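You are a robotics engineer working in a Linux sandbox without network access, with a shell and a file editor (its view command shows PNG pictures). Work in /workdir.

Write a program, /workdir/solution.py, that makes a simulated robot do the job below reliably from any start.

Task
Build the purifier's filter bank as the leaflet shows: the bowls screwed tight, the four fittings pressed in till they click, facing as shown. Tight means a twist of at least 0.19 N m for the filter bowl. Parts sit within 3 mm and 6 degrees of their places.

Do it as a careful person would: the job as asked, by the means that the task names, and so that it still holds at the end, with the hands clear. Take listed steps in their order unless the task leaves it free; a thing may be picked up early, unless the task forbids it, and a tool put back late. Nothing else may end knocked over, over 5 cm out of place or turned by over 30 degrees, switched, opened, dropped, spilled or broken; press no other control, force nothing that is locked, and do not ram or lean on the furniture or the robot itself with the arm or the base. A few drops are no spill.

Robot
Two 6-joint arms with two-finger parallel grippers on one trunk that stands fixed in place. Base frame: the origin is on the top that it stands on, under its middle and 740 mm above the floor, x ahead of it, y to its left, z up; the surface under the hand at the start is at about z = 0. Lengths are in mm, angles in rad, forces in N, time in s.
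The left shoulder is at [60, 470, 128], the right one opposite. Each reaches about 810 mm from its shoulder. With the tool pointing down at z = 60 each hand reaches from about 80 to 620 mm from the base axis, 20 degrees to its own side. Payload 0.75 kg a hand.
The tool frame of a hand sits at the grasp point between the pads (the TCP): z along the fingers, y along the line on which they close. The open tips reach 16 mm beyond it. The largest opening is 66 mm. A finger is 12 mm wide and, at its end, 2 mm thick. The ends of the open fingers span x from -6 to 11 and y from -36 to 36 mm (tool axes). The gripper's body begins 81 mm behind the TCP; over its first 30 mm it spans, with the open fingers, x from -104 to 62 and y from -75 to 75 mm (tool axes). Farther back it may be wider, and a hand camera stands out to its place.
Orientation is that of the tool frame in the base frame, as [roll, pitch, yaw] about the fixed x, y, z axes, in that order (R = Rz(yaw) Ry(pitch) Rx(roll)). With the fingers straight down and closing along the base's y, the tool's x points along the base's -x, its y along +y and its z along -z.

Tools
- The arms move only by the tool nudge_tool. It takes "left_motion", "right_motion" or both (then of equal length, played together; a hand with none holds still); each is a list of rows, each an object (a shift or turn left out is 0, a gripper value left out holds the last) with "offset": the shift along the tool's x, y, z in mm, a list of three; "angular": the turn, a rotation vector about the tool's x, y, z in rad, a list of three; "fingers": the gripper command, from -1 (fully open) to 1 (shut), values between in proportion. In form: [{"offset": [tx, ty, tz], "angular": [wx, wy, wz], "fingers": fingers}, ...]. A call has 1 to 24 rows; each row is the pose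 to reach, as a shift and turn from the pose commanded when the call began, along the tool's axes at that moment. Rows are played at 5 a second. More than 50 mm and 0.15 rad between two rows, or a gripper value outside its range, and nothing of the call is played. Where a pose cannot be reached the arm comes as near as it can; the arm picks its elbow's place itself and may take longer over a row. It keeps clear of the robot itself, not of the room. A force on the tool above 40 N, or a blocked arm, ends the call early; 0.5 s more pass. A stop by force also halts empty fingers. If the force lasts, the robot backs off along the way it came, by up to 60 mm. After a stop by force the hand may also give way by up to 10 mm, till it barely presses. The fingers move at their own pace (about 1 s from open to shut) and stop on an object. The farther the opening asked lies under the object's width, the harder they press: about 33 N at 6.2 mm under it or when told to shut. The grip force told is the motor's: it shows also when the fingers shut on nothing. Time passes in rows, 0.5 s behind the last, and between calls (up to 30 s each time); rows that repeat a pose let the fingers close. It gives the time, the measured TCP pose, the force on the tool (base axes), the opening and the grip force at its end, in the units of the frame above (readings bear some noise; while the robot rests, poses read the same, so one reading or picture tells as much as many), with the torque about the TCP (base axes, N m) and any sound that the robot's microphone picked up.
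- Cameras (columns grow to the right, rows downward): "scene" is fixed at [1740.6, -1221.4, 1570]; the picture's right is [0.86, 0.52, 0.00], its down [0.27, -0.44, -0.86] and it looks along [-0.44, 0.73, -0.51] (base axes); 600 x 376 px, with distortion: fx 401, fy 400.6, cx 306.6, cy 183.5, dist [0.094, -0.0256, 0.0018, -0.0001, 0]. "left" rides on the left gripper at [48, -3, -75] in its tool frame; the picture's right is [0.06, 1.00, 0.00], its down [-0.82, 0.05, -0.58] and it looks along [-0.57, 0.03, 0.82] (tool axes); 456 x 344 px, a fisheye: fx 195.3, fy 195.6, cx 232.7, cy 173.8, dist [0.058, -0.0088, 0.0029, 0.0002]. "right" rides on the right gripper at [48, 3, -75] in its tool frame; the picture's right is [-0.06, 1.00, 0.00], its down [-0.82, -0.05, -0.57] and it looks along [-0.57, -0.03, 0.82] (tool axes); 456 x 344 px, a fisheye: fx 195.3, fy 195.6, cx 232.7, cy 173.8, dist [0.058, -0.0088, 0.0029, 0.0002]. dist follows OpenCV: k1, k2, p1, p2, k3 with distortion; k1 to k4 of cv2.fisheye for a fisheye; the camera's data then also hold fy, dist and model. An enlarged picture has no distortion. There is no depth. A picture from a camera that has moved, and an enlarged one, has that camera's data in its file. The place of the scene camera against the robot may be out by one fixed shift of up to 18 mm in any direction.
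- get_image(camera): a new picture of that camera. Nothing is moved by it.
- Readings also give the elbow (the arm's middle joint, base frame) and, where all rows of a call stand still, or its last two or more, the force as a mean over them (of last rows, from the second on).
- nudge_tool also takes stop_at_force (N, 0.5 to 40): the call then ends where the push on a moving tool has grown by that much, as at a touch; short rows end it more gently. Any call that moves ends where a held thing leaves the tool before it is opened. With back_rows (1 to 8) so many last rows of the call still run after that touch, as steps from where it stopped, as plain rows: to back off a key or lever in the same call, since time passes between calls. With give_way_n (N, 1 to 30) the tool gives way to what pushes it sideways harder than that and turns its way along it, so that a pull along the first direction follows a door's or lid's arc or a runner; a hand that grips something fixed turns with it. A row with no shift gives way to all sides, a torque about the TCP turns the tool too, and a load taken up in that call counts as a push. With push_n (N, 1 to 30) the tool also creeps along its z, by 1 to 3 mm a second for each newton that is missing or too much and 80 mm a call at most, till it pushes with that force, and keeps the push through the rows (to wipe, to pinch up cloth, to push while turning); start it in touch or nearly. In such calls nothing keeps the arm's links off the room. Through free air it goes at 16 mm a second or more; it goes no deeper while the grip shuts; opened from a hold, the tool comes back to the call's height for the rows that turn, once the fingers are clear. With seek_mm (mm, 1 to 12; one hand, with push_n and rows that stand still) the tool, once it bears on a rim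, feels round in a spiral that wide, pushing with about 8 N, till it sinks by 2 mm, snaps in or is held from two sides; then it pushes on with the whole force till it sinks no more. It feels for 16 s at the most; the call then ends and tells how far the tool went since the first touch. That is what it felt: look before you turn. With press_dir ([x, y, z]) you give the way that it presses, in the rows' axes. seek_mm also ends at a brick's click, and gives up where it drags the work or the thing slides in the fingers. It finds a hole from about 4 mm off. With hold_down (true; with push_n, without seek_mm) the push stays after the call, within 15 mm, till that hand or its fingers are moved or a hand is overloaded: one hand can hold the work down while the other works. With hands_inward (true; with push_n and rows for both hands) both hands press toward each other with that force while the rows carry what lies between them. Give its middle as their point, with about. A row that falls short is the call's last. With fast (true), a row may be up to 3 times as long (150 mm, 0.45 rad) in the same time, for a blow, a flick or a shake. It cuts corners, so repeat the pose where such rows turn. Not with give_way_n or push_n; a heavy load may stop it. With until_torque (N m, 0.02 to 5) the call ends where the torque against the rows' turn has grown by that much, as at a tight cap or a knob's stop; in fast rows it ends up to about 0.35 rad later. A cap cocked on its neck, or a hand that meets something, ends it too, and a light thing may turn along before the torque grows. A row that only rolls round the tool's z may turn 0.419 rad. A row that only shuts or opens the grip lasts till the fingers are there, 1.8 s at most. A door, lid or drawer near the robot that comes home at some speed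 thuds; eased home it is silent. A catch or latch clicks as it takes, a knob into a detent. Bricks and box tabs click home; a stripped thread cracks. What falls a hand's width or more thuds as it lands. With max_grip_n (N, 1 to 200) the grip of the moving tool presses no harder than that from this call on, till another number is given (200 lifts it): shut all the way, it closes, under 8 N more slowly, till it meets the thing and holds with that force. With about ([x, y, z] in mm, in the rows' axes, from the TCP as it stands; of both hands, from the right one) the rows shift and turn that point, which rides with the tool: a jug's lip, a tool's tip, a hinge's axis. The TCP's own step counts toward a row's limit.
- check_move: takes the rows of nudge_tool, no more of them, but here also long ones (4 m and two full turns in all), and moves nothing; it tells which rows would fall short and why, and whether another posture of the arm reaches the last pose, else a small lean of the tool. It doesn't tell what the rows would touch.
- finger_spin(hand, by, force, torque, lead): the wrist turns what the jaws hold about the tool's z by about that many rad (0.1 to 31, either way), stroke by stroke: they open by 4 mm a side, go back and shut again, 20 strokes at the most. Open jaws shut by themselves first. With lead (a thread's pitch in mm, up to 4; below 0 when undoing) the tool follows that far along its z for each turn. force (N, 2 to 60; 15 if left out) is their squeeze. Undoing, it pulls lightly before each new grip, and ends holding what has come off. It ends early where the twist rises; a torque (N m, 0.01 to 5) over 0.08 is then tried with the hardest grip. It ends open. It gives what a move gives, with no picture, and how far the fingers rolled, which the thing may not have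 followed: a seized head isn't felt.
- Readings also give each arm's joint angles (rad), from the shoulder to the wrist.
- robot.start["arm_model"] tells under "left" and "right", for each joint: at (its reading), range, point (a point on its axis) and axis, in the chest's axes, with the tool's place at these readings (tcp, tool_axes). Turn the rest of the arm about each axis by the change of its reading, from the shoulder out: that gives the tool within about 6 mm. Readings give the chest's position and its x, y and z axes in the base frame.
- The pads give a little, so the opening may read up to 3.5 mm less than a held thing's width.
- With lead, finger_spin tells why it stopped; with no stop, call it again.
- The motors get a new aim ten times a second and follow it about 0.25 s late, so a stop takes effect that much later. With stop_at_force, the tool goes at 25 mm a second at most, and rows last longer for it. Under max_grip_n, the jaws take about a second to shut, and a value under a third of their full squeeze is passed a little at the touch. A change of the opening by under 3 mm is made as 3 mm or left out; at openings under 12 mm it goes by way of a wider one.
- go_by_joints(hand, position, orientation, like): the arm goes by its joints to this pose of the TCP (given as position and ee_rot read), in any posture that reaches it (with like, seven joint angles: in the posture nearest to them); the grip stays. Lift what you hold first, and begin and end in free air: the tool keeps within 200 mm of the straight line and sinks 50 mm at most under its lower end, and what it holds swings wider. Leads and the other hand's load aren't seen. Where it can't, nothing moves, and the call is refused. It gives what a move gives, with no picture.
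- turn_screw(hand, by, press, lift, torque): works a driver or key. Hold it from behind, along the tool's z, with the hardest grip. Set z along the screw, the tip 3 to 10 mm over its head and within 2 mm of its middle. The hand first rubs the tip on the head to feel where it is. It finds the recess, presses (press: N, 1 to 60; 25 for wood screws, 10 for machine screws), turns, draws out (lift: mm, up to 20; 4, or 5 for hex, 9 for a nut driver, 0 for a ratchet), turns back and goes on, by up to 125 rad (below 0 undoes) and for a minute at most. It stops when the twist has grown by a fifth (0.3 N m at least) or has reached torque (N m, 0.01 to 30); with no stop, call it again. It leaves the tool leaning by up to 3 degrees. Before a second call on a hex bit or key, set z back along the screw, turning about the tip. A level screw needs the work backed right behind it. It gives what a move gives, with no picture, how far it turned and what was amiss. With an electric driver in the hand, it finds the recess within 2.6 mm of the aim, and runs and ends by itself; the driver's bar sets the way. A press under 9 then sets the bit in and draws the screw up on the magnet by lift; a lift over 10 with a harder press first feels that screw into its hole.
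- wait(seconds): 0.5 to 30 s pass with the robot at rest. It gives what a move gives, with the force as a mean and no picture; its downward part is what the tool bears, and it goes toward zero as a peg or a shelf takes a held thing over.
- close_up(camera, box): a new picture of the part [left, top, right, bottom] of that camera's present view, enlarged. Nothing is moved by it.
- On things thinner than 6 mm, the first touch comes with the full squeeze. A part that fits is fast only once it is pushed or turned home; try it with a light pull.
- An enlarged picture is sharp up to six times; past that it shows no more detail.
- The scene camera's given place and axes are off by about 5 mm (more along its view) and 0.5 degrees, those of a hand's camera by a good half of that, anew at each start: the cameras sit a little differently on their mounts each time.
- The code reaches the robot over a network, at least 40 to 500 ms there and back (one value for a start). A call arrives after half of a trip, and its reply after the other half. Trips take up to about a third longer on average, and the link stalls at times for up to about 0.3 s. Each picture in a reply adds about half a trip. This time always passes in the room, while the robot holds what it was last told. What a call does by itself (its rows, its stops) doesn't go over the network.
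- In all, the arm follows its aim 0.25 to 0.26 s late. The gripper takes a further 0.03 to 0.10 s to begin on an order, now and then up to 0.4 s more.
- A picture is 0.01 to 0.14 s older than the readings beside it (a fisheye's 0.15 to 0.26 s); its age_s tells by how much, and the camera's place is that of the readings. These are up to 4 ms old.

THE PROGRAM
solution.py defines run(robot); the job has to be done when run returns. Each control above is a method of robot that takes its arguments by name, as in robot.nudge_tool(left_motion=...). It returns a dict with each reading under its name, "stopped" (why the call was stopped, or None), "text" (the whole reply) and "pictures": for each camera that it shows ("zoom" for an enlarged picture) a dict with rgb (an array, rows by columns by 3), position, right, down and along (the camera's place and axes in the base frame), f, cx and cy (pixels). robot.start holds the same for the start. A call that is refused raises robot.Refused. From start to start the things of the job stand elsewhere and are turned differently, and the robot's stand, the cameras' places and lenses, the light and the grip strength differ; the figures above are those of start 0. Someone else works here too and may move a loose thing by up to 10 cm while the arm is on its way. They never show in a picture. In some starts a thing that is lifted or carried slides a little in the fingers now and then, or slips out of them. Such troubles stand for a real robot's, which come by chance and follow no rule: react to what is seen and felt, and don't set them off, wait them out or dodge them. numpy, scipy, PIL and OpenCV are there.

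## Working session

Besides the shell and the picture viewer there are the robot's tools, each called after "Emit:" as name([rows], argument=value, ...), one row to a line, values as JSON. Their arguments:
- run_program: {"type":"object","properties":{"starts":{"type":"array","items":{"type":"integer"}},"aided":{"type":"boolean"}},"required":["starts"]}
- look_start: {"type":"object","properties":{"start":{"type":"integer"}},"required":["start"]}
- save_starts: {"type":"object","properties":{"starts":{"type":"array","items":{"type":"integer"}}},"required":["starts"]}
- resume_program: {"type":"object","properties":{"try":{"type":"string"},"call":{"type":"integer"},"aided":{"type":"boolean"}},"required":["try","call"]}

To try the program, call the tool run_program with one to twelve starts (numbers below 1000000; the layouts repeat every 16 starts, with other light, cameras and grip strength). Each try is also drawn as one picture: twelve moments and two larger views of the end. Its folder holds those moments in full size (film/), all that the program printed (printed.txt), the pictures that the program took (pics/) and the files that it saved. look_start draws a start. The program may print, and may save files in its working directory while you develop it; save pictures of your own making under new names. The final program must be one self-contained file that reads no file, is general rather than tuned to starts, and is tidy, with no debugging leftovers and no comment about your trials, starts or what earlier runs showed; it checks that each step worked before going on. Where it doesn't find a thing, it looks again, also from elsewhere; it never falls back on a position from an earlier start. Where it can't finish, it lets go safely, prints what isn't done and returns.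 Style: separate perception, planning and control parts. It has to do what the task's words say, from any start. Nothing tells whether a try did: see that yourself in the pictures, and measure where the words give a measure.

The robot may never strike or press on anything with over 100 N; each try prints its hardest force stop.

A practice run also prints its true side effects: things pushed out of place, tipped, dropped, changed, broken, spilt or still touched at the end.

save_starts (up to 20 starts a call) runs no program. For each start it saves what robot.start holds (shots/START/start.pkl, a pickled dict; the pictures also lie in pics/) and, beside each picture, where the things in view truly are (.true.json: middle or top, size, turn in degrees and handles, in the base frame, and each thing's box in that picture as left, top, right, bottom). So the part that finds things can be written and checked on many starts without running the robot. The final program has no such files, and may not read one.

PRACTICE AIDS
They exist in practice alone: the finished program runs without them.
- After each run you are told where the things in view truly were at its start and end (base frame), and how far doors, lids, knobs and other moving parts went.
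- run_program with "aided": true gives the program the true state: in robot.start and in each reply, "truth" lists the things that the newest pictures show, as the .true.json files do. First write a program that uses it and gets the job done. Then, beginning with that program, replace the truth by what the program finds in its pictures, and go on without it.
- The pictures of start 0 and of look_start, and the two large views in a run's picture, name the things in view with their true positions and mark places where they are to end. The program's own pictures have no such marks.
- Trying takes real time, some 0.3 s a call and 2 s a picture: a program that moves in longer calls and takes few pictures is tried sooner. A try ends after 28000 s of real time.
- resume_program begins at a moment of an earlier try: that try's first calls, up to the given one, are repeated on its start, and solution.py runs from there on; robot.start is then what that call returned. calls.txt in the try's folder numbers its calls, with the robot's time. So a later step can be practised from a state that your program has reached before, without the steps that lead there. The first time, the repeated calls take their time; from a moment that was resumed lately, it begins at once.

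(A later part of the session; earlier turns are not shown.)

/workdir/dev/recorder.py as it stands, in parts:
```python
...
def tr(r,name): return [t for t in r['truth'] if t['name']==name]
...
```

Emit:
run_program(starts=[16,17,18,19,21,22,23,25,27,29,30,31], aided=true)

```text
start 16: the program ran to its end; ended at 1520 s after 1167 calls; force stops 5, the hardest at 46 N; side effects: none; picture: runs/024_start16/film.png
truly, at the start (base frame, mm): filter head middle [419.0, -38.0, 24.0], turned 91.0 degrees; core tube middle [366.0, 185.0, 52.0], turned 92.0 degrees; rubber seal middle [446.0, 188.0, 9.0], turned 92.0 degrees; sediment cartridge middle [472.0, -255.0, 44.0], turned 90.0 degrees; end cap middle [550.0, -415.0, 11.0], turned 90.0 degrees; core tube middle [363.0, 265.0, 52.0], turned 92.0 degrees; rubber seal middle [443.0, 268.0, 9.0], turned 92.0 degrees; carbon cartridge middle [472.0, -415.0, 44.0], turned 90.0 degrees; end cap middle [550.0, -335.0, 11.0], turned 90.0 degrees; core tube middle [361.0, 345.0, 52.0], turned 92.0 degrees; rubber seal middle [441.0, 348.0, 9.0], turned 92.0 degrees; mineral cartridge middle [472.0, -335.0, 44.0], turned 90.0 degrees; end cap middle [550.0, -255.0, 11.0], turned 90.0 degrees; filter bowl middle [398.0, -527.0, 28.0], turned 58.0 degrees; filter bowl middle [385.0, -335.0, 60.0], turned 90.0 degrees; filter bowl middle [385.0, -255.0, 60.0], turned 90.0 degrees
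truly, at the end (base frame, mm): filter head middle [246.0, -544.0, 63.0], turned 93.0 degrees; rubber seal middle [268.0, -623.0, 78.0], turned -175.0 degrees; sediment cartridge middle [306.0, -624.0, 55.0], turned 79.0 degrees; end cap middle [343.0, -541.0, 29.0], turned 53.0 degrees; core tube middle [302.0, -542.0, 52.0], turned 106.0 degrees; rubber seal middle [265.0, -543.0, 74.0], turned 128.0 degrees; carbon cartridge middle [302.0, -542.0, 51.0], turned 53.0 degrees; end cap middle [346.0, -623.0, 31.0], turned 81.0 degrees; core tube middle [298.0, -460.0, 48.0], turned 101.0 degrees; rubber seal middle [260.0, -461.0, 70.0], turned 101.0 degrees; mineral cartridge middle [298.0, -460.0, 47.0], turned 102.0 degrees; end cap middle [339.0, -458.0, 25.0], turned 82.0 degrees; filter bowl middle [302.0, -460.0, 48.0], turned 176.0 degrees; filter bowl middle [306.0, -542.0, 52.0], turned -97.0 degrees; filter bowl middle [310.0, -623.0, 56.0], turned -101.0 degrees; inlet elbow middle [251.0, -677.0, 18.0], turned 90.0 degrees
Giving up: the filter head is not found.
Not done: blue inlet elbow (port 1), yellow outlet elbow (port 4), pressure gauge (port 2), red stopper (port 3).

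start 17: the program ran to its end; ended at 586 s after 276 calls; force stops 0; side effects: none; picture: runs/024_start17/film.png
truly, at the start (base frame, mm): filter head middle [511.0, 25.0, 24.0], turned 94.0 degrees; core tube middle [404.0, 249.0, 52.0], turned 89.0 degrees; rubber seal middle [484.0, 248.0, 9.0], turned 89.0 degrees; sediment cartridge middle [518.0, -207.0, 44.0], turned 89.0 degrees; end cap middle [594.0, -368.0, 11.0], turned 89.0 degrees; core tube middle [406.0, 329.0, 52.0], turned 89.0 degrees; rubber seal middle [486.0, 328.0, 9.0], turned 89.0 degrees; carbon cartridge middle [516.0, -367.0, 44.0], turned 89.0 degrees; end cap middle [595.0, -288.0, 11.0], turned 89.0 degrees; core tube middle [408.0, 409.0, 52.0], turned 89.0 degrees; rubber seal middle [488.0, 408.0, 9.0], turned 89.0 degrees; mineral cartridge middle [517.0, -287.0, 44.0], turned 89.0 degrees; end cap middle [596.0, -208.0, 11.0], turned 89.0 degrees; filter bowl middle [542.0, -488.0, 28.0], turned 48.0 degrees; filter bowl middle [430.0, -286.0, 60.0], turned 89.0 degrees; filter bowl middle [431.0, -206.0, 60.0], turned 89.0 degrees
truly, at the end (base frame, mm): filter head middle [505.0, 23.0, 24.0], turned 94.0 degrees; core tube middle [404.0, 249.0, 52.0], turned 89.0 degrees; rubber seal middle [484.0, 248.0, 9.0], turned 89.0 degrees; sediment cartridge middle [518.0, -207.0, 44.0], turned 89.0 degrees; end cap middle [594.0, -368.0, 11.0], turned 89.0 degrees; core tube middle [406.0, 329.0, 52.0], turned 89.0 degrees; rubber seal middle [486.0, 328.0, 9.0], turned 89.0 degrees; carbon cartridge middle [516.0, -367.0, 44.0], turned 89.0 degrees; end cap middle [595.0, -288.0, 11.0], turned 89.0 degrees; core tube middle [408.0, 409.0,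 52.0], turned 89.0 degrees; rubber seal middle [488.0, 408.0, 9.0], turned 89.0 degrees; mineral cartridge middle [517.0, -287.0, 44.0], turned 89.0 degrees; end cap middle [596.0, -208.0, 11.0], turned 89.0 degrees; filter bowl middle [542.0, -488.0, 28.0], turned 48.0 degrees; filter bowl middle [430.0, -286.0, 60.0], turned 89.0 degrees; filter bowl middle [431.0, -206.0, 60.0], turned 89.0 degrees
Giving up: fitting the blue inlet elbow does not work out.
Not done: core tube (socket 1), core tube (socket 2), core tube (socket 3), rubber seal (socket 1), rubber seal (socket 2), rubber seal (socket 3), mineral cartridge (socket 3), carbon cartridge (socket 2), sediment cartridge (socket 1), end cap (socket 3), end cap (socket 2), end cap (socket 1), filter bowl (socket 3), filter bowl (socket 2), filter bowl (socket 1), blue inlet elbow (port 1), yellow outlet elbow (port 4), pressure gauge (port 2), red stopper (port 3).

start 18: the program ran to its end; ended at 633 s after 432 calls; force stops 2, the hardest at 44 N; side effects: none; picture: runs/024_start18/film.png
truly, at the start (base frame, mm): filter head middle [524.0, 23.0, 24.0], turned 89.0 degrees; core tube middle [409.0, 269.0, 52.0], turned 83.0 degrees; rubber seal middle [489.0, 259.0, 9.0], turned 83.0 degrees; sediment cartridge middle [522.0, -205.0, 44.0], turned 90.0 degrees; end cap middle [600.0, -365.0, 11.0], turned 90.0 degrees; core tube middle [419.0, 349.0, 52.0], turned 83.0 degrees; rubber seal middle [498.0, 339.0, 9.0], turned 83.0 degrees; carbon cartridge middle [522.0, -365.0, 44.0], turned 90.0 degrees; end cap middle [600.0, -285.0, 11.0], turned 90.0 degrees; core tube middle [429.0, 428.0, 52.0], turned 83.0 degrees; mineral cartridge middle [522.0, -285.0, 44.0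], turned 90.0 degrees; end cap middle [600.0, -205.0, 11.0], turned 90.0 degrees; filter bowl middle [435.0, -365.0, 60.0], turned 90.0 degrees; filter bowl middle [435.0, -285.0, 60.0], turned 90.0 degrees; filter bowl middle [435.0, -205.0, 60.0], turned 90.0 degrees; inlet elbow middle [592.0, 405.0, 25.0], turned 83.0 degrees
truly, at the end (base frame, mm): filter head middle [517.0, 24.0, 24.0], turned 89.0 degrees; core tube middle [497.0, -57.0, 73.0], turned 29.0 degrees; rubber seal middle [496.0, -58.0, 30.0], turned -1.0 degrees; sediment cartridge middle [522.0, -205.0, 44.0], turned 90.0 degrees; end cap middle [600.0, -365.0, 11.0], turned 90.0 degrees; core tube middle [499.0, 25.0, 73.0], turned 43.0 degrees; rubber seal middle [499.0, 25.0, 108.0], turned 43.0 degrees; carbon cartridge middle [522.0, -365.0, 44.0], turned 90.0 degrees; end cap middle [600.0, -285.0, 11.0], turned 90.0 degrees; core tube middle [501.0, 107.0, 73.0], turned 42.0 degrees; mineral cartridge middle [522.0, -285.0, 44.0], turned 90.0 degrees; end cap middle [600.0, -205.0, 11.0], turned 90.0 degrees; filter bowl middle [435.0, -365.0, 60.0], turned 90.0 degrees; filter bowl middle [435.0, -285.0, 60.0], turned 90.0 degrees; filter bowl middle [435.0, -205.0, 60.0], turned 90.0 degrees; inlet elbow middle [562.0, -107.0, 46.0], turned 107.0 degrees
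Giving up: the rubber seal is not found.
Not done: rubber seal (socket 2), rubber seal (socket 3), mineral cartridge (socket 3), carbon cartridge (socket 2), sediment cartridge (socket 1), end cap (socket 3), end cap (socket 2), end cap (socket 1), filter bowl (socket 3), filter bowl (socket 2), filter bowl (socket 1), blue inlet elbow (port 1), yellow outlet elbow (port 4), pressure gauge (port 2), red stopper (port 3).

start 19: the program ran to its end; ended at 1620 s after 1234 calls; force stops 0; side effects: none; picture: runs/024_start19/film.png
truly, at the start (base frame, mm): filter head middle [461.0, -33.0, 24.0], turned 89.0 degrees; core tube middle [417.0, 189.0, 52.0], turned 90.0 degrees; rubber seal middle [497.0, 189.0, 9.0], turned 90.0 degrees; sediment cartridge middle [522.0, -255.0, 44.0], turned 90.0 degrees; end cap middle [600.0, -415.0, 11.0], turned 90.0 degrees; core tube middle [417.0, 269.0, 52.0], turned 90.0 degrees; rubber seal middle [497.0, 269.0, 9.0], turned 90.0 degrees; carbon cartridge middle [522.0, -415.0, 44.0], turned 90.0 degrees; end cap middle [600.0, -335.0, 11.0], turned 90.0 degrees; core tube middle [416.0, 349.0, 52.0], turned 90.0 degrees; mineral cartridge middle [522.0, -335.0, 44.0], turned 90.0 degrees; end cap middle [600.0, -255.0, 11.0], turned 90.0 degrees; filter bowl middle [442.0, -431.0, 60.0], turned 49.0 degrees; filter bowl middle [435.0, -335.0, 60.0], turned 90.0 degrees; filter bowl middle [435.0, -255.0, 60.0], turned 90.0 degrees; outlet elbow middle [582.0, 242.0, 25.0], turned 90.0 degrees
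truly, at the end (base frame, mm): filter head middle [457.0, -38.0, 24.0], turned 90.0 degrees; rubber seal middle [439.0, -121.0, 30.0], turned 107.0 degrees; sediment cartridge middle [439.0, -120.0, 73.0], turned 123.0 degrees; end cap middle [439.0, -38.0, 121.0], turned 129.0 degrees; core tube middle [439.0, -38.0, 73.0], turned 61.0 degrees; carbon cartridge middle [439.0, -38.0, 74.0], turned 128.0 degrees; end cap middle [439.0, -120.0, 120.0], turned 121.0 degrees; core tube middle [438.0, 44.0, 73.0], turned 43.0 degrees; mineral cartridge middle [438.0, 43.0, 74.0], turned 24.0 degrees; end cap middle [439.0, 44.0, 121.0], turned 95.0 degrees; filter bowl middle [439.0, -120.0, 81.0], turned -106.0 degrees; filter bowl middle [439.0, -38.0, 81.0], turned -85.0 degrees; filter bowl middle [439.0, 44.0, 81.0], turned -103.0 degrees; inlet elbow middle [503.0, -168.0, 45.0], turned 90.0 degrees; outlet elbow middle [501.0, 93.0, 45.0], turned 91.0 degrees; pressure gauge middle [502.0, -78.0, 57.0], turned 90.0 degrees
The filter bank is built.

start 21: the program ran to its end; ended at 942 s after 551 calls; force stops 5, the hardest at 48 N; side effects: none; picture: runs/024_start21/film.png
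truly, at the start (base frame, mm): filter head middle [461.0, -27.0, 24.0], turned 101.0 degrees; core tube middle [435.0, 218.0, 52.0], turned 86.0 degrees; rubber seal middle [515.0, 212.0, 9.0], turned 86.0 degrees; sediment cartridge middle [522.0, -255.0, 44.0], turned 90.0 degrees; end cap middle [600.0, -415.0, 11.0], turned 90.0 degrees; core tube middle [441.0, 298.0, 52.0], turned 86.0 degrees; rubber seal middle [521.0, 292.0, 9.0], turned 86.0 degrees; carbon cartridge middle [522.0, -415.0, 44.0], turned 90.0 degrees; end cap middle [600.0, -335.0, 11.0], turned 90.0 degrees; core tube middle [447.0, 378.0, 52.0], turned 86.0 degrees; rubber seal middle [527.0, 372.0, 9.0], turned 86.0 degrees; mineral cartridge middle [522.0, -335.0, 44.0], turned 90.0 degrees; end cap middle [600.0, -255.0, 11.0], turned 90.0 degrees; filter bowl middle [452.0, -431.0, 60.0], turned -104.0 degrees; filter bowl middle [435.0, -335.0, 60.0], turned 90.0 degrees; filter bowl middle [435.0, -255.0, 60.0], turned 90.0 degrees
truly, at the end (base frame, mm): filter head middle [454.0, -24.0, 24.0], turned 101.0 degrees; core tube middle [457.0, -56.0, 54.0], turned -7.0 degrees; rubber seal middle [452.0, -99.0, 46.0], turned -2.0 degrees; sediment cartridge middle [522.0, -255.0, 44.0], turned 90.0 degrees; end cap middle [600.0, -415.0, 11.0], turned 90.0 degrees; core tube middle [436.0, -27.0, 73.0], turned 56.0 degrees; rubber seal middle [516.0, 292.0, 9.0], turned 86.0 degrees; carbon cartridge middle [522.0, -415.0, 44.0], turned 90.0 degrees; end cap middle [600.0, -335.0, 11.0], turned 90.0 degrees; core tube middle [421.0, 54.0, 73.0], turned 57.0 degrees; rubber seal middle [454.0, -90.0, 47.0], turned -13.0 degrees; mineral cartridge middle [522.0, -335.0, 44.0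], turned 90.0 degrees; end cap middle [600.0, -255.0, 11.0], turned 90.0 degrees; filter bowl middle [452.0, -431.0, 60.0], turned -104.0 degrees; filter bowl middle [435.0, -335.0, 60.0], turned 90.0 degrees; filter bowl middle [435.0, -255.0, 60.0], turned 90.0 degrees
Giving up: the rubber seal is not found.
Not done: rubber seal (socket 1), rubber seal (socket 2), rubber seal (socket 3), mineral cartridge (socket 3), carbon cartridge (socket 2), sediment cartridge (socket 1), end cap (socket 3), end cap (socket 2), end cap (socket 1), filter bowl (socket 3), filter bowl (socket 2), filter bowl (socket 1), blue inlet elbow (port 1), yellow outlet elbow (port 4), pressure gauge (port 2), red stopper (port 3).

start 22: the program ran to its end; ended at 1704 s after 1291 calls; force stops 0; side effects: none; picture: runs/024_start22/film.png
truly, at the start (base frame, mm): filter head middle [485.0, 16.0, 24.0], turned 84.0 degrees; core tube middle [424.0, 267.0, 52.0], turned 83.0 degrees; sediment cartridge middle [505.0, -220.0, 44.0], turned 91.0 degrees; end cap middle [585.0, -379.0, 11.0], turned 91.0 degrees; core tube middle [433.0, 346.0, 52.0], turned 83.0 degrees; carbon cartridge middle [507.0, -380.0, 44.0], turned 91.0 degrees; end cap middle [584.0, -299.0, 11.0], turned 91.0 degrees; core tube middle [443.0, 426.0, 52.0], turned 83.0 degrees; mineral cartridge middle [506.0, -300.0, 44.0], turned 91.0 degrees; end cap middle [582.0, -219.0, 11.0], turned 91.0 degrees; filter bowl middle [421.0, -382.0, 60.0], turned 91.0 degrees; filter bowl middle [419.0, -302.0, 60.0], turned 91.0 degrees; filter bowl middle [418.0, -222.0, 60.0], turned 91.0 degrees; outlet elbow middle [594.0, 299.0, 25.0], turned 83.0 degrees; pressure gauge middle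 [601.0, 356.0, 37.0], turned 83.0 degrees; flush stopper middle [586.0, 239.0, 21.0], turned 83.0 degrees
truly, at the end (base frame, mm): filter head middle [404.0, 3.0, 24.0], turned 87.0 degrees; core tube middle [382.0, -78.0, 73.0], turned 8.0 degrees; rubber seal middle [382.0, -78.0, 30.0], turned 7.0 degrees; sediment cartridge middle [383.0, -78.0, 74.0], turned 119.0 degrees; end cap middle [383.0, -78.0, 120.0], turned 128.0 degrees; core tube middle [387.0, 3.0, 73.0], turned 56.0 degrees; carbon cartridge middle [387.0, 3.0, 74.0], turned 55.0 degrees; end cap middle [388.0, 3.0, 121.0], turned 141.0 degrees; core tube middle [390.0, 86.0, 73.0], turned 41.0 degrees; rubber seal middle [386.0, 4.0, 30.0], turned 17.0 degrees; mineral cartridge middle [390.0, 86.0, 74.0], turned 28.0 degrees; end cap middle [390.0, 85.0, 120.0], turned 88.0 degrees; filter bowl middle [386.0, 4.0, 81.0], turned -92.0 degrees; filter bowl middle [382.0, -78.0, 81.0], turned -71.0 degrees; filter bowl middle [390.0, 85.0, 81.0], turned -13.0 degrees; inlet elbow middle [443.0, -130.0, 45.0], turned 87.0 degrees
The filter bank is built.

start 23: the program ran to its end; ended at 854 s after 533 calls; force stops 0; side effects: none; picture: runs/024_start23/film.png
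truly, at the start (base frame, mm): filter head middle [501.0, 13.0, 24.0], turned 95.0 degrees; core tube middle [440.0, 251.0, 52.0], turned 92.0 degrees; rubber seal middle [520.0, 254.0, 9.0], turned 92.0 degrees; sediment cartridge middle [522.0, -205.0, 44.0], turned 90.0 degrees; end cap middle [600.0, -365.0, 11.0], turned 90.0 degrees; core tube middle [437.0, 331.0, 52.0], turned 92.0 degrees; rubber seal middle [516.0, 334.0, 9.0], turned 92.0 degrees; carbon cartridge middle [522.0, -365.0, 44.0], turned 90.0 degrees; end cap middle [600.0, -285.0, 11.0], turned 90.0 degrees; core tube middle [433.0, 410.0, 52.0], turned 92.0 degrees; rubber seal middle [513.0, 414.0, 9.0], turned 92.0 degrees; mineral cartridge middle [522.0, -285.0, 44.0], turned 90.0 degrees; end cap middle [600.0, -205.0, 11.0], turned 90.0 degrees; filter bowl middle [378.0, -523.0, 28.0], turned -110.0 degrees; filter bowl middle [435.0, -285.0, 60.0], turned 90.0 degrees; filter bowl middle [435.0, -205.0, 60.0], turned 90.0 degrees
truly, at the end (base frame, mm): filter head middle [496.0, 8.0, 24.0], turned 95.0 degrees; core tube middle [485.0, -76.0, 73.0], turned 103.0 degrees; rubber seal middle [486.0, -76.0, 30.0], turned 110.0 degrees; sediment cartridge middle [522.0, -205.0, 44.0], turned 90.0 degrees; end cap middle [600.0, -365.0, 11.0], turned 90.0 degrees; core tube middle [478.0, 7.0, 73.0], turned 55.0 degrees; rubber seal middle [478.0, 7.0, 30.0], turned 89.0 degrees; carbon cartridge middle [522.0, -365.0, 44.0], turned 90.0 degrees; end cap middle [600.0, -285.0, 11.0], turned 90.0 degrees; core tube middle [441.0, 225.0, 20.0], turned -170.0 degrees; rubber seal middle [479.0, 199.0, 26.0], turned -80.0 degrees; mineral cartridge middle [522.0, -285.0, 44.0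], turned 90.0 degrees; end cap middle [600.0, -205.0, 11.0], turned 90.0 degrees; filter bowl middle [378.0, -523.0, 28.0], turned -110.0 degrees; filter bowl middle [435.0, -285.0, 60.0], turned 90.0 degrees; filter bowl middle [435.0, -205.0, 60.0], turned 90.0 degrees
Giving up: the rubber seal is not found.
Not done: rubber seal (socket 3), mineral cartridge (socket 3), carbon cartridge (socket 2), sediment cartridge (socket 1), end cap (socket 3), end cap (socket 2), end cap (socket 1), filter bowl (socket 3), filter bowl (socket 2), filter bowl (socket 1), blue inlet elbow (port 1), yellow outlet elbow (port 4), pressure gauge (port 2), red stopper (port 3).

start 25: the program ran to its end; ended at 2047 s after 1336 calls; force stops 4, the hardest at 43 N; side effects: none; picture: runs/024_start25/film.png
truly, at the start (base frame, mm): filter head middle [534.0, 19.0, 24.0], turned 94.0 degrees; core tube middle [454.0, 252.0, 52.0], turned 93.0 degrees; rubber seal middle [534.0, 256.0, 9.0], turned 93.0 degrees; sediment cartridge middle [522.0, -205.0, 44.0], turned 90.0 degrees; end cap middle [600.0, -365.0, 11.0], turned 90.0 degrees; core tube middle [450.0, 332.0, 52.0], turned 93.0 degrees; rubber seal middle [530.0, 336.0, 9.0], turned 93.0 degrees; carbon cartridge middle [522.0, -365.0, 44.0], turned 90.0 degrees; end cap middle [600.0, -285.0, 11.0], turned 90.0 degrees; core tube middle [447.0, 412.0, 52.0], turned 93.0 degrees; rubber seal middle [526.0, 415.0, 9.0], turned 93.0 degrees; mineral cartridge middle [522.0, -285.0, 44.0], turned 90.0 degrees; end cap middle [600.0, -205.0, 11.0], turned 90.0 degrees; filter bowl middle [482.0, -506.0, 28.0], turned -176.0 degrees; filter bowl middle [435.0, -285.0, 60.0], turned 90.0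 degrees; filter bowl middle [435.0, -205.0, 60.0], turned 90.0 degrees
truly, at the end (base frame, mm): filter head middle [413.0, 26.0, 24.0], turned 89.0 degrees; rubber seal middle [394.0, -55.0, 30.0], turned 90.0 degrees; sediment cartridge middle [394.0, -56.0, 74.0], turned 120.0 degrees; end cap middle [394.0, -56.0, 120.0], turned 129.0 degrees; core tube middle [397.0, 108.0, 73.0], turned 50.0 degrees; carbon cartridge middle [395.0, 27.0, 74.0], turned 119.0 degrees; end cap middle [395.0, 26.0, 120.0], turned 133.0 degrees; core tube middle [395.0, 26.0, 73.0], turned 53.0 degrees; mineral cartridge middle [397.0, 109.0, 74.0], turned 71.0 degrees; end cap middle [398.0, 109.0, 120.0], turned 102.0 degrees; filter bowl middle [394.0, -55.0, 81.0], turned 137.0 degrees; filter bowl middle [395.0, 27.0, 81.0], turned -94.0 degrees; filter bowl middle [397.0, 108.0, 81.0], turned -19.0 degrees; inlet elbow middle [456.0, -105.0, 45.0], turned 89.0 degrees; outlet elbow middle [461.0, 156.0, 45.0], turned 89.0 degrees; pressure gauge middle [458.0, -16.0, 57.0], turned 89.0 degrees
The filter bank is built.

start 27: the program ran to its end; ended at 1502 s after 1110 calls; force stops 1, the hardest at 40 N; side effects: none; picture: runs/024_start27/film.png
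truly, at the start (base frame, mm): filter head middle [454.0, 20.0, 24.0], turned 88.0 degrees; core tube middle [364.0, 262.0, 52.0], turned 85.0 degrees; rubber seal middle [443.0, 255.0, 9.0], turned 85.0 degrees; sediment cartridge middle [472.0, -205.0, 44.0], turned 90.0 degrees; end cap middle [550.0, -365.0, 11.0], turned 90.0 degrees; core tube middle [370.0, 341.0, 52.0], turned 85.0 degrees; rubber seal middle [450.0, 335.0, 9.0], turned 85.0 degrees; carbon cartridge middle [472.0, -365.0, 44.0], turned 90.0 degrees; end cap middle [550.0, -285.0, 11.0], turned 90.0 degrees; core tube middle [376.0, 421.0, 52.0], turned 85.0 degrees; rubber seal middle [456.0, 415.0, 9.0], turned 85.0 degrees; mineral cartridge middle [472.0, -285.0, 44.0], turned 90.0 degrees; end cap middle [550.0, -205.0, 11.0], turned 90.0 degrees; filter bowl middle [425.0, -488.0, 28.0], turned -179.0 degrees; filter bowl middle [385.0, -285.0, 60.0], turned 90.0 degrees; filter bowl middle [385.0, -205.0, 60.0], turned 90.0 degrees
truly, at the end (base frame, mm): filter head middle [401.0, 21.0, 24.0], turned 90.0 degrees; core tube middle [383.0, -59.0, 74.0], turned 87.0 degrees; rubber seal middle [383.0, -61.0, 30.0], turned 88.0 degrees; sediment cartridge middle [383.0, -59.0, 74.0], turned 117.0 degrees; end cap middle [383.0, -56.0, 121.0], turned 123.0 degrees; core tube middle [383.0, 103.0, 73.0], turned 51.0 degrees; rubber seal middle [382.0, 22.0, 30.0], turned 44.0 degrees; carbon cartridge middle [382.0, 20.0, 74.0], turned 152.0 degrees; end cap middle [383.0, 22.0, 120.0], turned 141.0 degrees; core tube middle [383.0, 21.0, 73.0], turned 44.0 degrees; rubber seal middle [384.0, 102.0, 30.0], turned 51.0 degrees; mineral cartridge middle [383.0, 103.0, 74.0], turned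 48.0 degrees; end cap middle [383.0, 104.0, 120.0], turned 78.0 degrees; filter bowl middle [383.0, -61.0, 81.0], turned 145.0 degrees; filter bowl middle [383.0, 21.0, 81.0], turned -56.0 degrees; filter bowl middle [384.0, 103.0, 81.0], turned -26.0 degrees
The filter bank is built.

start 29: the program ran to its end; ended at 1852 s after 1282 calls; force stops 0; side effects: none; picture: runs/024_start29/film.png
truly, at the start (base frame, mm): filter head middle [513.0, 20.0, 24.0], turned 80.0 degrees; core tube middle [439.0, 260.0, 52.0], turned 85.0 degrees; rubber seal middle [519.0, 253.0, 9.0], turned 85.0 degrees; sediment cartridge middle [522.0, -205.0, 44.0], turned 90.0 degrees; end cap middle [600.0, -365.0, 11.0], turned 90.0 degrees; core tube middle [446.0, 340.0, 52.0], turned 85.0 degrees; rubber seal middle [526.0, 333.0, 9.0], turned 85.0 degrees; carbon cartridge middle [522.0, -365.0, 44.0], turned 90.0 degrees; end cap middle [600.0, -285.0, 11.0], turned 90.0 degrees; core tube middle [454.0, 420.0, 52.0], turned 85.0 degrees; rubber seal middle [533.0, 412.0, 9.0], turned 85.0 degrees; mineral cartridge middle [522.0, -285.0, 44.0], turned 90.0 degrees; end cap middle [600.0, -205.0, 11.0], turned 90.0 degrees; filter bowl middle [458.0, -458.0, 28.0], turned 179.0 degrees; filter bowl middle [435.0, -285.0, 60.0], turned 90.0 degrees; filter bowl middle [435.0, -205.0, 60.0], turned 90.0 degrees
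truly, at the end (base frame, mm): filter head middle [414.0, 40.0, 24.0], turned 90.0 degrees; rubber seal middle [396.0, -42.0, 30.0], turned 93.0 degrees; sediment cartridge middle [397.0, -42.0, 74.0], turned 124.0 degrees; end cap middle [397.0, -41.0, 122.0], turned 129.0 degrees; carbon cartridge middle [397.0, 40.0, 74.0], turned 110.0 degrees; end cap middle [396.0, 39.0, 120.0], turned 111.0 degrees; core tube middle [397.0, 121.0, 73.0], turned 53.0 degrees; mineral cartridge middle [396.0, 122.0, 74.0], turned 54.0 degrees; end cap middle [397.0, 122.0, 120.0], turned 111.0 degrees; filter bowl middle [395.0, -42.0, 81.0], turned 75.0 degrees; filter bowl middle [396.0, 40.0, 81.0], turned -104.0 degrees; filter bowl middle [397.0, 122.0, 81.0], turned -75.0 degrees; inlet elbow middle [458.0, -91.0, 45.0], turned 89.0 degrees; outlet elbow middle [460.0, 170.0, 45.0], turned 90.0 degrees; pressure gauge middle [459.0, -2.0, 57.0], turned 91.0 degrees; flush stopper middle [459.0, 80.0, 41.0], turned 25.0 degrees
The filter bank is built.

start 30: the program ran to its end; ended at 1544 s after 1175 calls; force stops 0; side effects: none; picture: runs/024_start30/film.png
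truly, at the start (base frame, mm): filter head middle [404.0, -28.0, 24.0], turned 92.0 degrees; core tube middle [359.0, 208.0, 52.0], turned 89.0 degrees; rubber seal middle [439.0, 206.0, 9.0], turned 89.0 degrees; sediment cartridge middle [472.0, -255.0, 44.0], turned 90.0 degrees; end cap middle [550.0, -415.0, 11.0], turned 90.0 degrees; core tube middle [360.0, 288.0, 52.0], turned 89.0 degrees; rubber seal middle [440.0, 286.0, 9.0], turned 89.0 degrees; carbon cartridge middle [472.0, -415.0, 44.0], turned 90.0 degrees; end cap middle [550.0, -335.0, 11.0], turned 90.0 degrees; core tube middle [361.0, 368.0, 52.0], turned 89.0 degrees; rubber seal middle [441.0, 366.0, 9.0], turned 89.0 degrees; mineral cartridge middle [472.0, -335.0, 44.0], turned 90.0 degrees; end cap middle [550.0, -255.0, 11.0], turned 90.0 degrees; filter bowl middle [425.0, -516.0, 28.0], turned -29.0 degrees; filter bowl middle [385.0, -335.0, 60.0], turned 90.0 degrees; filter bowl middle [385.0, -255.0, 60.0], turned 90.0 degrees
truly, at the end (base frame, mm): filter head middle [412.0, -312.0, 37.0], turned 49.0 degrees; core tube middle [345.0, -362.0, 87.0], turned -71.0 degrees; rubber seal middle [344.0, -361.0, 44.0], turned -71.0 degrees; sediment cartridge middle [346.0, -361.0, 88.0], turned 76.0 degrees; end cap middle [399.0, -300.0, 134.0], turned 75.0 degrees; core tube middle [399.0, -300.0, 87.0], turned 17.0 degrees; rubber seal middle [398.0, -300.0, 44.0], turned 52.0 degrees; carbon cartridge middle [398.0, -300.0, 88.0], turned 53.0 degrees; end cap middle [346.0, -361.0, 134.0], turned 73.0 degrees; core tube middle [452.0, -238.0, 87.0], turned -27.0 degrees; rubber seal middle [452.0, -238.0, 44.0], turned -36.0 degrees; mineral cartridge middle [452.0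, -239.0, 88.0], turned -46.0 degrees; end cap middle [452.0, -238.0, 134.0], turned 0.0 degrees; filter bowl middle [345.0, -362.0, 95.0], turned 83.0 degrees; filter bowl middle [452.0, -238.0, 95.0], turned -121.0 degrees; filter bowl middle [399.0, -300.0, 95.0], turned -111.0 degrees
Giving up: the filter head is not found.
Not done: blue inlet elbow (port 1).

start 31: the program ran to its end; ended at 578 s after 399 calls; force stops 5, the hardest at 48 N; side effects: none; picture: runs/024_start31/film.png
truly, at the start (base frame, mm): filter head middle [443.0, 27.0, 24.0], turned 93.0 degrees; core tube middle [440.0, 261.0, 52.0], turned 93.0 degrees; rubber seal middle [520.0, 265.0, 9.0], turned 93.0 degrees; sediment cartridge middle [511.0, -227.0, 44.0], turned 92.0 degrees; end cap middle [593.0, -384.0, 11.0], turned 92.0 degrees; core tube middle [435.0, 341.0, 52.0], turned 93.0 degrees; rubber seal middle [515.0, 345.0, 9.0], turned 93.0 degrees; carbon cartridge middle [515.0, -387.0, 44.0], turned 92.0 degrees; end cap middle [591.0, -304.0, 11.0], turned 92.0 degrees; core tube middle [430.0, 420.0, 52.0], turned 93.0 degrees; rubber seal middle [510.0, 425.0, 9.0], turned 93.0 degrees; mineral cartridge middle [513.0, -307.0, 44.0], turned 92.0 degrees; end cap middle [589.0, -224.0, 11.0], turned 92.0 degrees; filter bowl middle [447.0, -482.0, 28.0], turned -135.0 degrees; filter bowl middle [426.0, -309.0, 60.0], turned 92.0 degrees; filter bowl middle [424.0, -229.0, 60.0], turned 92.0 degrees
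truly, at the end (base frame, mm): filter head middle [437.0, 27.0, 24.0], turned 93.0 degrees; core tube middle [424.0, -56.0, 73.0], turned 43.0 degrees; rubber seal middle [423.0, -57.0, 31.0], turned 21.0 degrees; sediment cartridge middle [511.0, -227.0, 44.0], turned 92.0 degrees; end cap middle [593.0, -384.0, 11.0], turned 92.0 degrees; core tube middle [419.0, 27.0, 73.0], turned 75.0 degrees; rubber seal middle [510.0, 344.0, 9.0], turned 94.0 degrees; carbon cartridge middle [515.0, -387.0, 44.0], turned 92.0 degrees; end cap middle [591.0, -304.0, 11.0], turned 92.0 degrees; core tube middle [414.0, 108.0, 73.0], turned 57.0 degrees; rubber seal middle [419.0, 27.0, 112.0], turned 45.0 degrees; mineral cartridge middle [513.0, -307.0, 44.0], turned 92.0 degrees; end cap middle [589.0, -224.0, 11.0], turned 92.0 degrees; filter bowl middle [447.0, -482.0, 28.0], turned -135.0 degrees; filter bowl middle [426.0, -309.0, 60.0], turned 92.0 degrees; filter bowl middle [424.0, -229.0, 60.0], turned 92.0 degrees
Giving up: fitting the rubber seal does not work out.
Not done: rubber seal (socket 2), rubber seal (socket 3), mineral cartridge (socket 3), carbon cartridge (socket 2), sediment cartridge (socket 1), end cap (socket 3), end cap (socket 2), end cap (socket 1), filter bowl (socket 3), filter bowl (socket 2), filter bowl (socket 1), blue inlet elbow (port 1), yellow outlet elbow (port 4), pressure gauge (port 2), red stopper (port 3).
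```

```bash
cd /workdir
cat > dev/tr.sh <<'E'
#!/bin/bash
# tr.sh run [starts]: troubles with their step
r=$1; shift
for d in ${@:-$(ls -d /workdir/runs/${r}_start* | sed 's/.*start//' | sort -n)}; do echo "## $d $(tail -1 /workdir/runs/${r}_start$d/out.txt | cut -c1-70)"
awk '/=== STEP/{step=$0; sub(/.*STEP /,"",step)} /PRINT|Traceback|leant|ABORT/&&!/Not done|is built/{l=$0; sub(/PRINT While /,"",l); sub(/fitting the [a-z ]*: /,"",l); print substr(l,1,105) " <" substr(step,1,26) ">"}' /workdir/runs/${r}_start$d/out.txt | head -${N:-9}; done
E
chmod +x dev/tr.sh; dev/tr.sh 024
```

```text
## 16 [1167 1520s] real time 5545 cpu 134 pictures 314
[994 1280s] stopped in row 2 (right hand): the force on the tool passed its limit at 45 N (the readings a <filter bowl -82.0 True>
[1081 1400s] the filter head is not where it was. <filter bowl -82.0 True>
[1116 1443s] the filter head is not where it was. <blue inlet elbow -123.0 Tr>
[1153 1488s] the filter head is not where it was. <blue inlet elbow -123.0 Tr>
[1165 1513s] PRINT Giving up: the filter head is not found. <blue inlet elbow -123.0 Tr>
## 17 [276 586s] real time 902 cpu 98 pictures 124
[261 558s] there is no way to get the blue inlet elbow to its seat. <blue inlet elbow -123.0 Fa>
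[261 558s] there is no way to get the blue inlet elbow to its seat. <blue inlet elbow -123.0 Fa>
[261 558s] there is no way to get the blue inlet elbow to its seat. <blue inlet elbow -123.0 Fa>
[261 558s] there is no way to get the blue inlet elbow to its seat. <blue inlet elbow -123.0 Fa>
[261 558s] there is no way to get the blue inlet elbow to its seat. <blue inlet elbow -123.0 Fa>
[261 558s] there is no way to get the blue inlet elbow to its seat. <blue inlet elbow -123.0 Fa>
[261 558s] there is no way to get the blue inlet elbow to its seat. <blue inlet elbow -123.0 Fa>
[261 558s] there is no way to get the blue inlet elbow to its seat. <blue inlet elbow -123.0 Fa>
[261 558s] there is no way to get the blue inlet elbow to its seat. <blue inlet elbow -123.0 Fa>
## 18 [432 633s] real time 1201 cpu 68 pictures 149
[317 438s] the rubber seal is not where it should be. <rubber seal 0.0 True>
[414 598s] PRINT Giving up: the rubber seal is not found. <rubber seal 0.0 True>
## 19 [1234 1620s] real time 5388 cpu 142 pictures 333
[1030 1338s] the filter head is not where it was. <filter bowl -82.0 True>
[1075 1388s] the filter head is not where it was. <blue inlet elbow -123.0 Tr>
[1084 1406s] the filter head is not where it was. <blue inlet elbow -123.0 Tr>
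[1215 1586s] sliding the head: the filter head is not where it was. <tidy>
## 21 [551 942s] real time 1802 cpu 82 pictures 193
[287 469s] the rubber seal is not where it should be. <rubber seal -82.0 True>
[435 711s] the rubber seal is not where it should be. <rubber seal -82.0 True>
[536 908s] PRINT Giving up: the rubber seal is not found. <rubber seal -82.0 True>
## 22 [1291 1704s] real time 5537 cpu 147 pictures 349
[1073 1397s] the filter head is not where it was. <filter bowl -82.0 True>
[1114 1446s] the filter head is not where it was. <blue inlet elbow -123.0 Tr>
[1263 1656s] sliding the head: the filter head is not where it was. <tidy>
[1275 1674s] sliding the head: the filter head is not where it was. <tidy>
[1286 1692s] sliding the head: the filter head is not where it was. <tidy>
## 23 [533 854s] real time 1738 cpu 84 pictures 178
[419 641s] the rubber seal is not where it should be. <rubber seal 82.0 True>
[516 818s] PRINT Giving up: the rubber seal is not found. <rubber seal 82.0 True>
## 25 [1336 2047s] real time 6457 cpu 150 pictures 358
[297 474s] the filter head is not where it was. <rubber seal -82.0 True>
[1118 1696s] the filter head is not where it was. <filter bowl -82.0 True>
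[1151 1743s] the filter head is not where it was. <blue inlet elbow -123.0 Tr>
[1307 1991s] sliding the head: the filter head is not where it was. <tidy>
[1320 2013s] sliding the head: the filter head is not where it was. <tidy>
[1331 2034s] sliding the head: the filter head is not where it was. <tidy>
## 27 [1110 1502s] real time 4682 cpu 131 pictures 293
[1086 1453s] sliding the head: the filter head is not where it was. <tidy>
[1098 1474s] sliding the head: the filter head is not where it was. <tidy>
[1106 1491s] sliding the head: the filter head is not where it was. <tidy>
## 29 [1282 1852s] real time 5839 cpu 152 pictures 342
[1095 1560s] the filter head is not where it was. <filter bowl -82.0 True>
[1129 1604s] the filter head is not where it was. <blue inlet elbow -123.0 Tr>
[1264 1808s] sliding the head: the filter head is not where it was. <tidy>
[1271 1824s] sliding the head: the filter head is not where it was. <tidy>
[1278 1840s] sliding the head: the filter head is not where it was. <tidy>
## 30 [1175 1544s] real time 5131 cpu 139 pictures 312
[977 1280s] the filter head is not where it was. <filter bowl -82.0 True>
[1012 1331s] the blue inlet elbow is not between the fingers. <blue inlet elbow -123.0 Tr>
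[1021 1336s] the blue inlet elbow was hard to see. <blue inlet elbow -123.0 Tr>
[1159 1509s] the filter head is not where it was. <blue inlet elbow -123.0 Tr>
[1169 1531s] PRINT Giving up: the filter head is not found. <blue inlet elbow -123.0 Tr>
## 31 [399 578s] real time 1274 cpu 76 pictures 131
[333 460s] the rubber seal is not where it should be. <rubber seal 0.0 True>
[385 545s] there is no way to get the rubber seal to its seat. <rubber seal 0.0 True>
[385 545s] there is no way to get the rubber seal to its seat. <rubber seal 0.0 True>
[385 545s] there is no way to get the rubber seal to its seat. <rubber seal 0.0 True>
[385 545s] there is no way to get the rubber seal to its seat. <rubber seal 0.0 True>
[385 545s] there is no way to get the rubber seal to its seat. <rubber seal 0.0 True>
[385 545s] there is no way to get the rubber seal to its seat. <rubber seal 0.0 True>
[385 545s] there is no way to get the rubber seal to its seat. <rubber seal 0.0 True>
[385 545s] PRINT Giving up: fitting the rubber seal does not work out. <rubber seal 0.0 True>
```

```bash
cd /workdir; cat dev/lg.sh; for s in 18 31; do echo "## $s"; awk -F'[[ ]' '$2>=283 && $2<=335' runs/024_start$s/out.txt | grep -v -E "hover|\] head " | cut -c1-190 | head -42; done
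```

```text
#!/bin/bash
# lg.sh run first last [exclude-regex] : compact log between call numbers
awk -v a=$2 -v b=$3 '{n=substr($1,2)+0; if($1!~/^\[/ || (n>=a&&n<=b))print}' /workdir/runs/$1/out.txt | grep -v "head pan\|TEXT \['stop\|${4:-hover\|calib\|\] head }" | sed 's/  */ /g; s/\[ /[/g; s/ \]/]/g' | cut -c1-170
## 18
[284 404s] seated rubber seal 91 173 0.97 [  0.6  -1.1 117.4] [ 0.7 -0.7] yaw -60.0 match 0.66
[284 404s] PUSH 0.2 left hd/lean [-60, 16]
[295 415s]   gripped 26.9 [-1.  -0.7  1.3]
[296 416s]   push 0.0 [  4.1   0.3 116.5] lag 12.8 aside [0. 0.] F [2.4, -3.8, 14.1] 
[297 418s]   push 6.1 [  0.4   0.1 109.7] lag 8.2 aside [-2.1 -0.2] F [0.4, -1.8, 17.6] 
[298 419s]   push 10.0 [  0.9  -0.4 105.5] lag 10.8 aside [-2.2 -0.2] F [1.6, 0.0, 23.0] 
[299 421s]   push 15.3 [  1.4  -0.  104. ] lag 13.5 aside [-2.7  0. ] F [0.4, -1.4, 31.7] 
[300 422s]   push 21.7 [  0.4  -0.  102. ] lag 13.0 aside [-3.4  0.1] F [1.7, -2.2, 37.8] 
[301 423s] STOPPED nudge_tool stopped in row 3 (left hand): the force on the tool passed its limit at 43 N (the readings are from after the stop); the commanded pose is now the measured one
[301 423s] TEXT ['stopped in row 3 (left hand): the force on the tool passed its limit at 43 N (the readings are from after the stop); the commanded pose is now the measured one']
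[301 423s]   push 28.0 [ -0.3  -0.2 102.3] lag 15.3 aside [-3.6  0.1] F [1.5, -1.2, 2.2] 
[302 424s] STOPPED nudge_tool stopped in row 4 (left hand): the force on the tool passed its limit at 44 N (the readings are from after the stop); the commanded pose is now the measured one
[302 424s] TEXT ['stopped in row 4 (left hand): the force on the tool passed its limit at 44 N (the readings are from after the stop); the commanded pose is now the measured one']
[302 424s]   push 34.0 [ -0.3  -0.1 102.2] lag 14.8 aside [-3.4  0.2] F [0.8, -2.1, 1.7] 
[307 428s] seated rubber seal 95 153 0.39 [  0.2   0.5 103.2] [0.1 0. ] yaw -60.0 match 0.23
[311 431s] seated rubber seal 97 94 0.38 [  0.4   0.  110. ] [-0.1 -0.3] yaw -60.0 match 0.44
[314 434s] seated rubber seal 99 99 0.32 [  0.    0.1 105.9] [ 0.1 -0.1] yaw -60.0 match 0.41
[317 438s] seated rubber seal 101 95 0.38 [  0.5   0.2 106. ] [ 0.2 -0.3] yaw -60.0 match 0.44
[317 438s] PRINT While fitting the rubber seal: the rubber seal is not where it should be.
[321 443s] found rubber seal 1 []
[325 450s] found rubber seal 1 []
[329 456s] found rubber seal 1 []
[333 462s] found rubber seal 1 []
## 31
[283 406s] load rubber seal 87 126 0.75 [-0.9  0.2  0.5 -0.4 -0.8  0.2] match 0.44
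[285 410s] load rubber seal 88 129 0.91 [ 0.   0.  -0.2 -0.1 -0.2  0. ] match 0.49
[288 412s] load rubber seal 90 129 0.89 [-0.   0.   0.  -0.   0.1  0. ] match 0.47
[292 416s]   push 0.0 [  0.9   0.7 119.1] lag 3.6 aside [0. 0.] F [2.0, -3.8, 8.1] 
[293 417s]   push 1.7 [  0.4   0.9 118.4] lag 2.9 aside [-0.4 -0.4] F [1.9, -2.0, 7.9] 
[294 418s]   push 7.7 [ -0.3   0.5 117.6] lag 2.1 aside [-0.6 -0.8] F [3.7, -3.9, 18.2] 
[299 423s] seated rubber seal 93 181 0.94 [ -0.5  -0.4 118.1] [-0.3  0.5] yaw -60.0 match 0.64
[299 423s] PUSH 0.2 left hd/lean [-60, 16]
[307 431s]   gripped 26.9 [-0.4  0.4 -0.2]
[308 433s]   push 0.0 [  4.1   0.9 114.7] lag 11.8 aside [0. 0.] F [1.9, -3.2, 15.5] 
[309 434s]   push 5.6 [  2.6   0.6 110.4] lag 10.7 aside [-2.1 -0.5] F [2.0, -3.2, 22.3] 
[310 435s]   push 10.7 [  2.7   0.  108.3] lag 12.9 aside [-3.3 -0.8] F [2.3, -3.0, 31.1] 
[311 437s]   push 16.9 [  0.7   0.3 106.7] lag 13.4 aside [-4.  -0.8] F [1.3, -2.2, 33.0] 
[312 438s] STOPPED nudge_tool stopped in row 4 (left hand): the force on the tool passed its limit at 41 N (the readings are from after the stop); the commanded pose is now the measured one
[312 438s] TEXT ['stopped in row 4 (left hand): the force on the tool passed its limit at 41 N (the readings are from after the stop); the commanded pose is now the measured one']
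[312 438s]   push 23.3 [  1.9  -0.1 105.1] lag 13.4 aside [-4.  -0.9] F [-1.3, 1.0, 1.6] 
[313 440s] STOPPED nudge_tool stopped in row 5 (left hand): the force on the tool passed its limit at 42 N (the readings are from after the stop); the commanded pose is now the measured one
[313 440s] TEXT ['stopped in row 5 (left hand): the force on the tool passed its limit at 42 N (the readings are from after the stop); the commanded pose is now the measured one']
[313 440s]   push 29.7 [-3.7 -0.8 99.5] lag 9.5 aside [-4.  -0.9] F [-3.8, 2.8, 0.4] 
[314 441s]   push 34.0 [-5.4  0.2 66.5] lag -18.0 aside [-2.1 -0.5] F [2.1, -2.5, 27.1] 
[315 443s]   push 28.0 [ 0.8  0.8 46.3] lag -5.2 aside [ 0.5 -0.6] F [-0.8, -0.2, 33.7] 
[316 444s] STOPPED nudge_tool stopped in row 3 (left hand): the force on the tool passed its limit at 45 N (the readings are from after the stop); the commanded pose is now the measured one
[316 444s] TEXT ['stopped in row 3 (left hand): the force on the tool passed its limit at 45 N (the readings are from after the stop); the commanded pose is now the measured one']
[316 444s]   push 25.5 [ 3.6  0.1 45.4] lag 14.1 aside [ 0.1 -1. ] F [-1.3, 0.7, -0.1] 
[317 445s] STOPPED nudge_tool stopped in row 4 (left hand): the force on the tool passed its limit at 48 N (the readings are from after the stop); the commanded pose is now the measured one
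[317 445s] TEXT ['stopped in row 4 (left hand): the force on the tool passed its limit at 48 N (the readings are from after the stop); the commanded pose is now the measured one']
[317 445s]   push 32.3 [ 0.7  0.4 44.8] lag 14.4 aside [-1.7 -1. ] F [0.5, -0.7, 1.0] 
[318 446s] STOPPED nudge_tool stopped in row 4 (left hand): the force on the tool passed its limit at 44 N (the readings are from after the stop); the commanded pose is now the measured one
[318 446s] TEXT ['stopped in row 4 (left hand): the force on the tool passed its limit at 44 N (the readings are from after the stop); the commanded pose is now the measured one']
[318 446s]   push 34.0 [ 1.1  0.2 44.7] lag 14.9 aside [-2.  -1.2] F [-0.3, -1.2, 1.9] 
[323 450s] seated rubber seal 97 148 0.22 [-0.1  0.2 43.4] [-0.2  0.2] yaw -60.0 match 0.0
[327 453s] seated rubber seal 99 81 0.22 [ 0.3  0.1 38.3] [0.1 0.1] yaw -60.0 match 0.0
[330 456s] seated rubber seal 101 84 0.2 [ 0.3  0.8 47.6] [0.1 0. ] yaw -60.0 match 0.0
[333 460s] seated rubber seal 103 76 0.2 [ 0.7  0.2 -5.1] [0.1 0.1] yaw -60.0 match 0.0
[333 460s] PRINT While fitting the rubber seal: the rubber seal is not where it should be.
```

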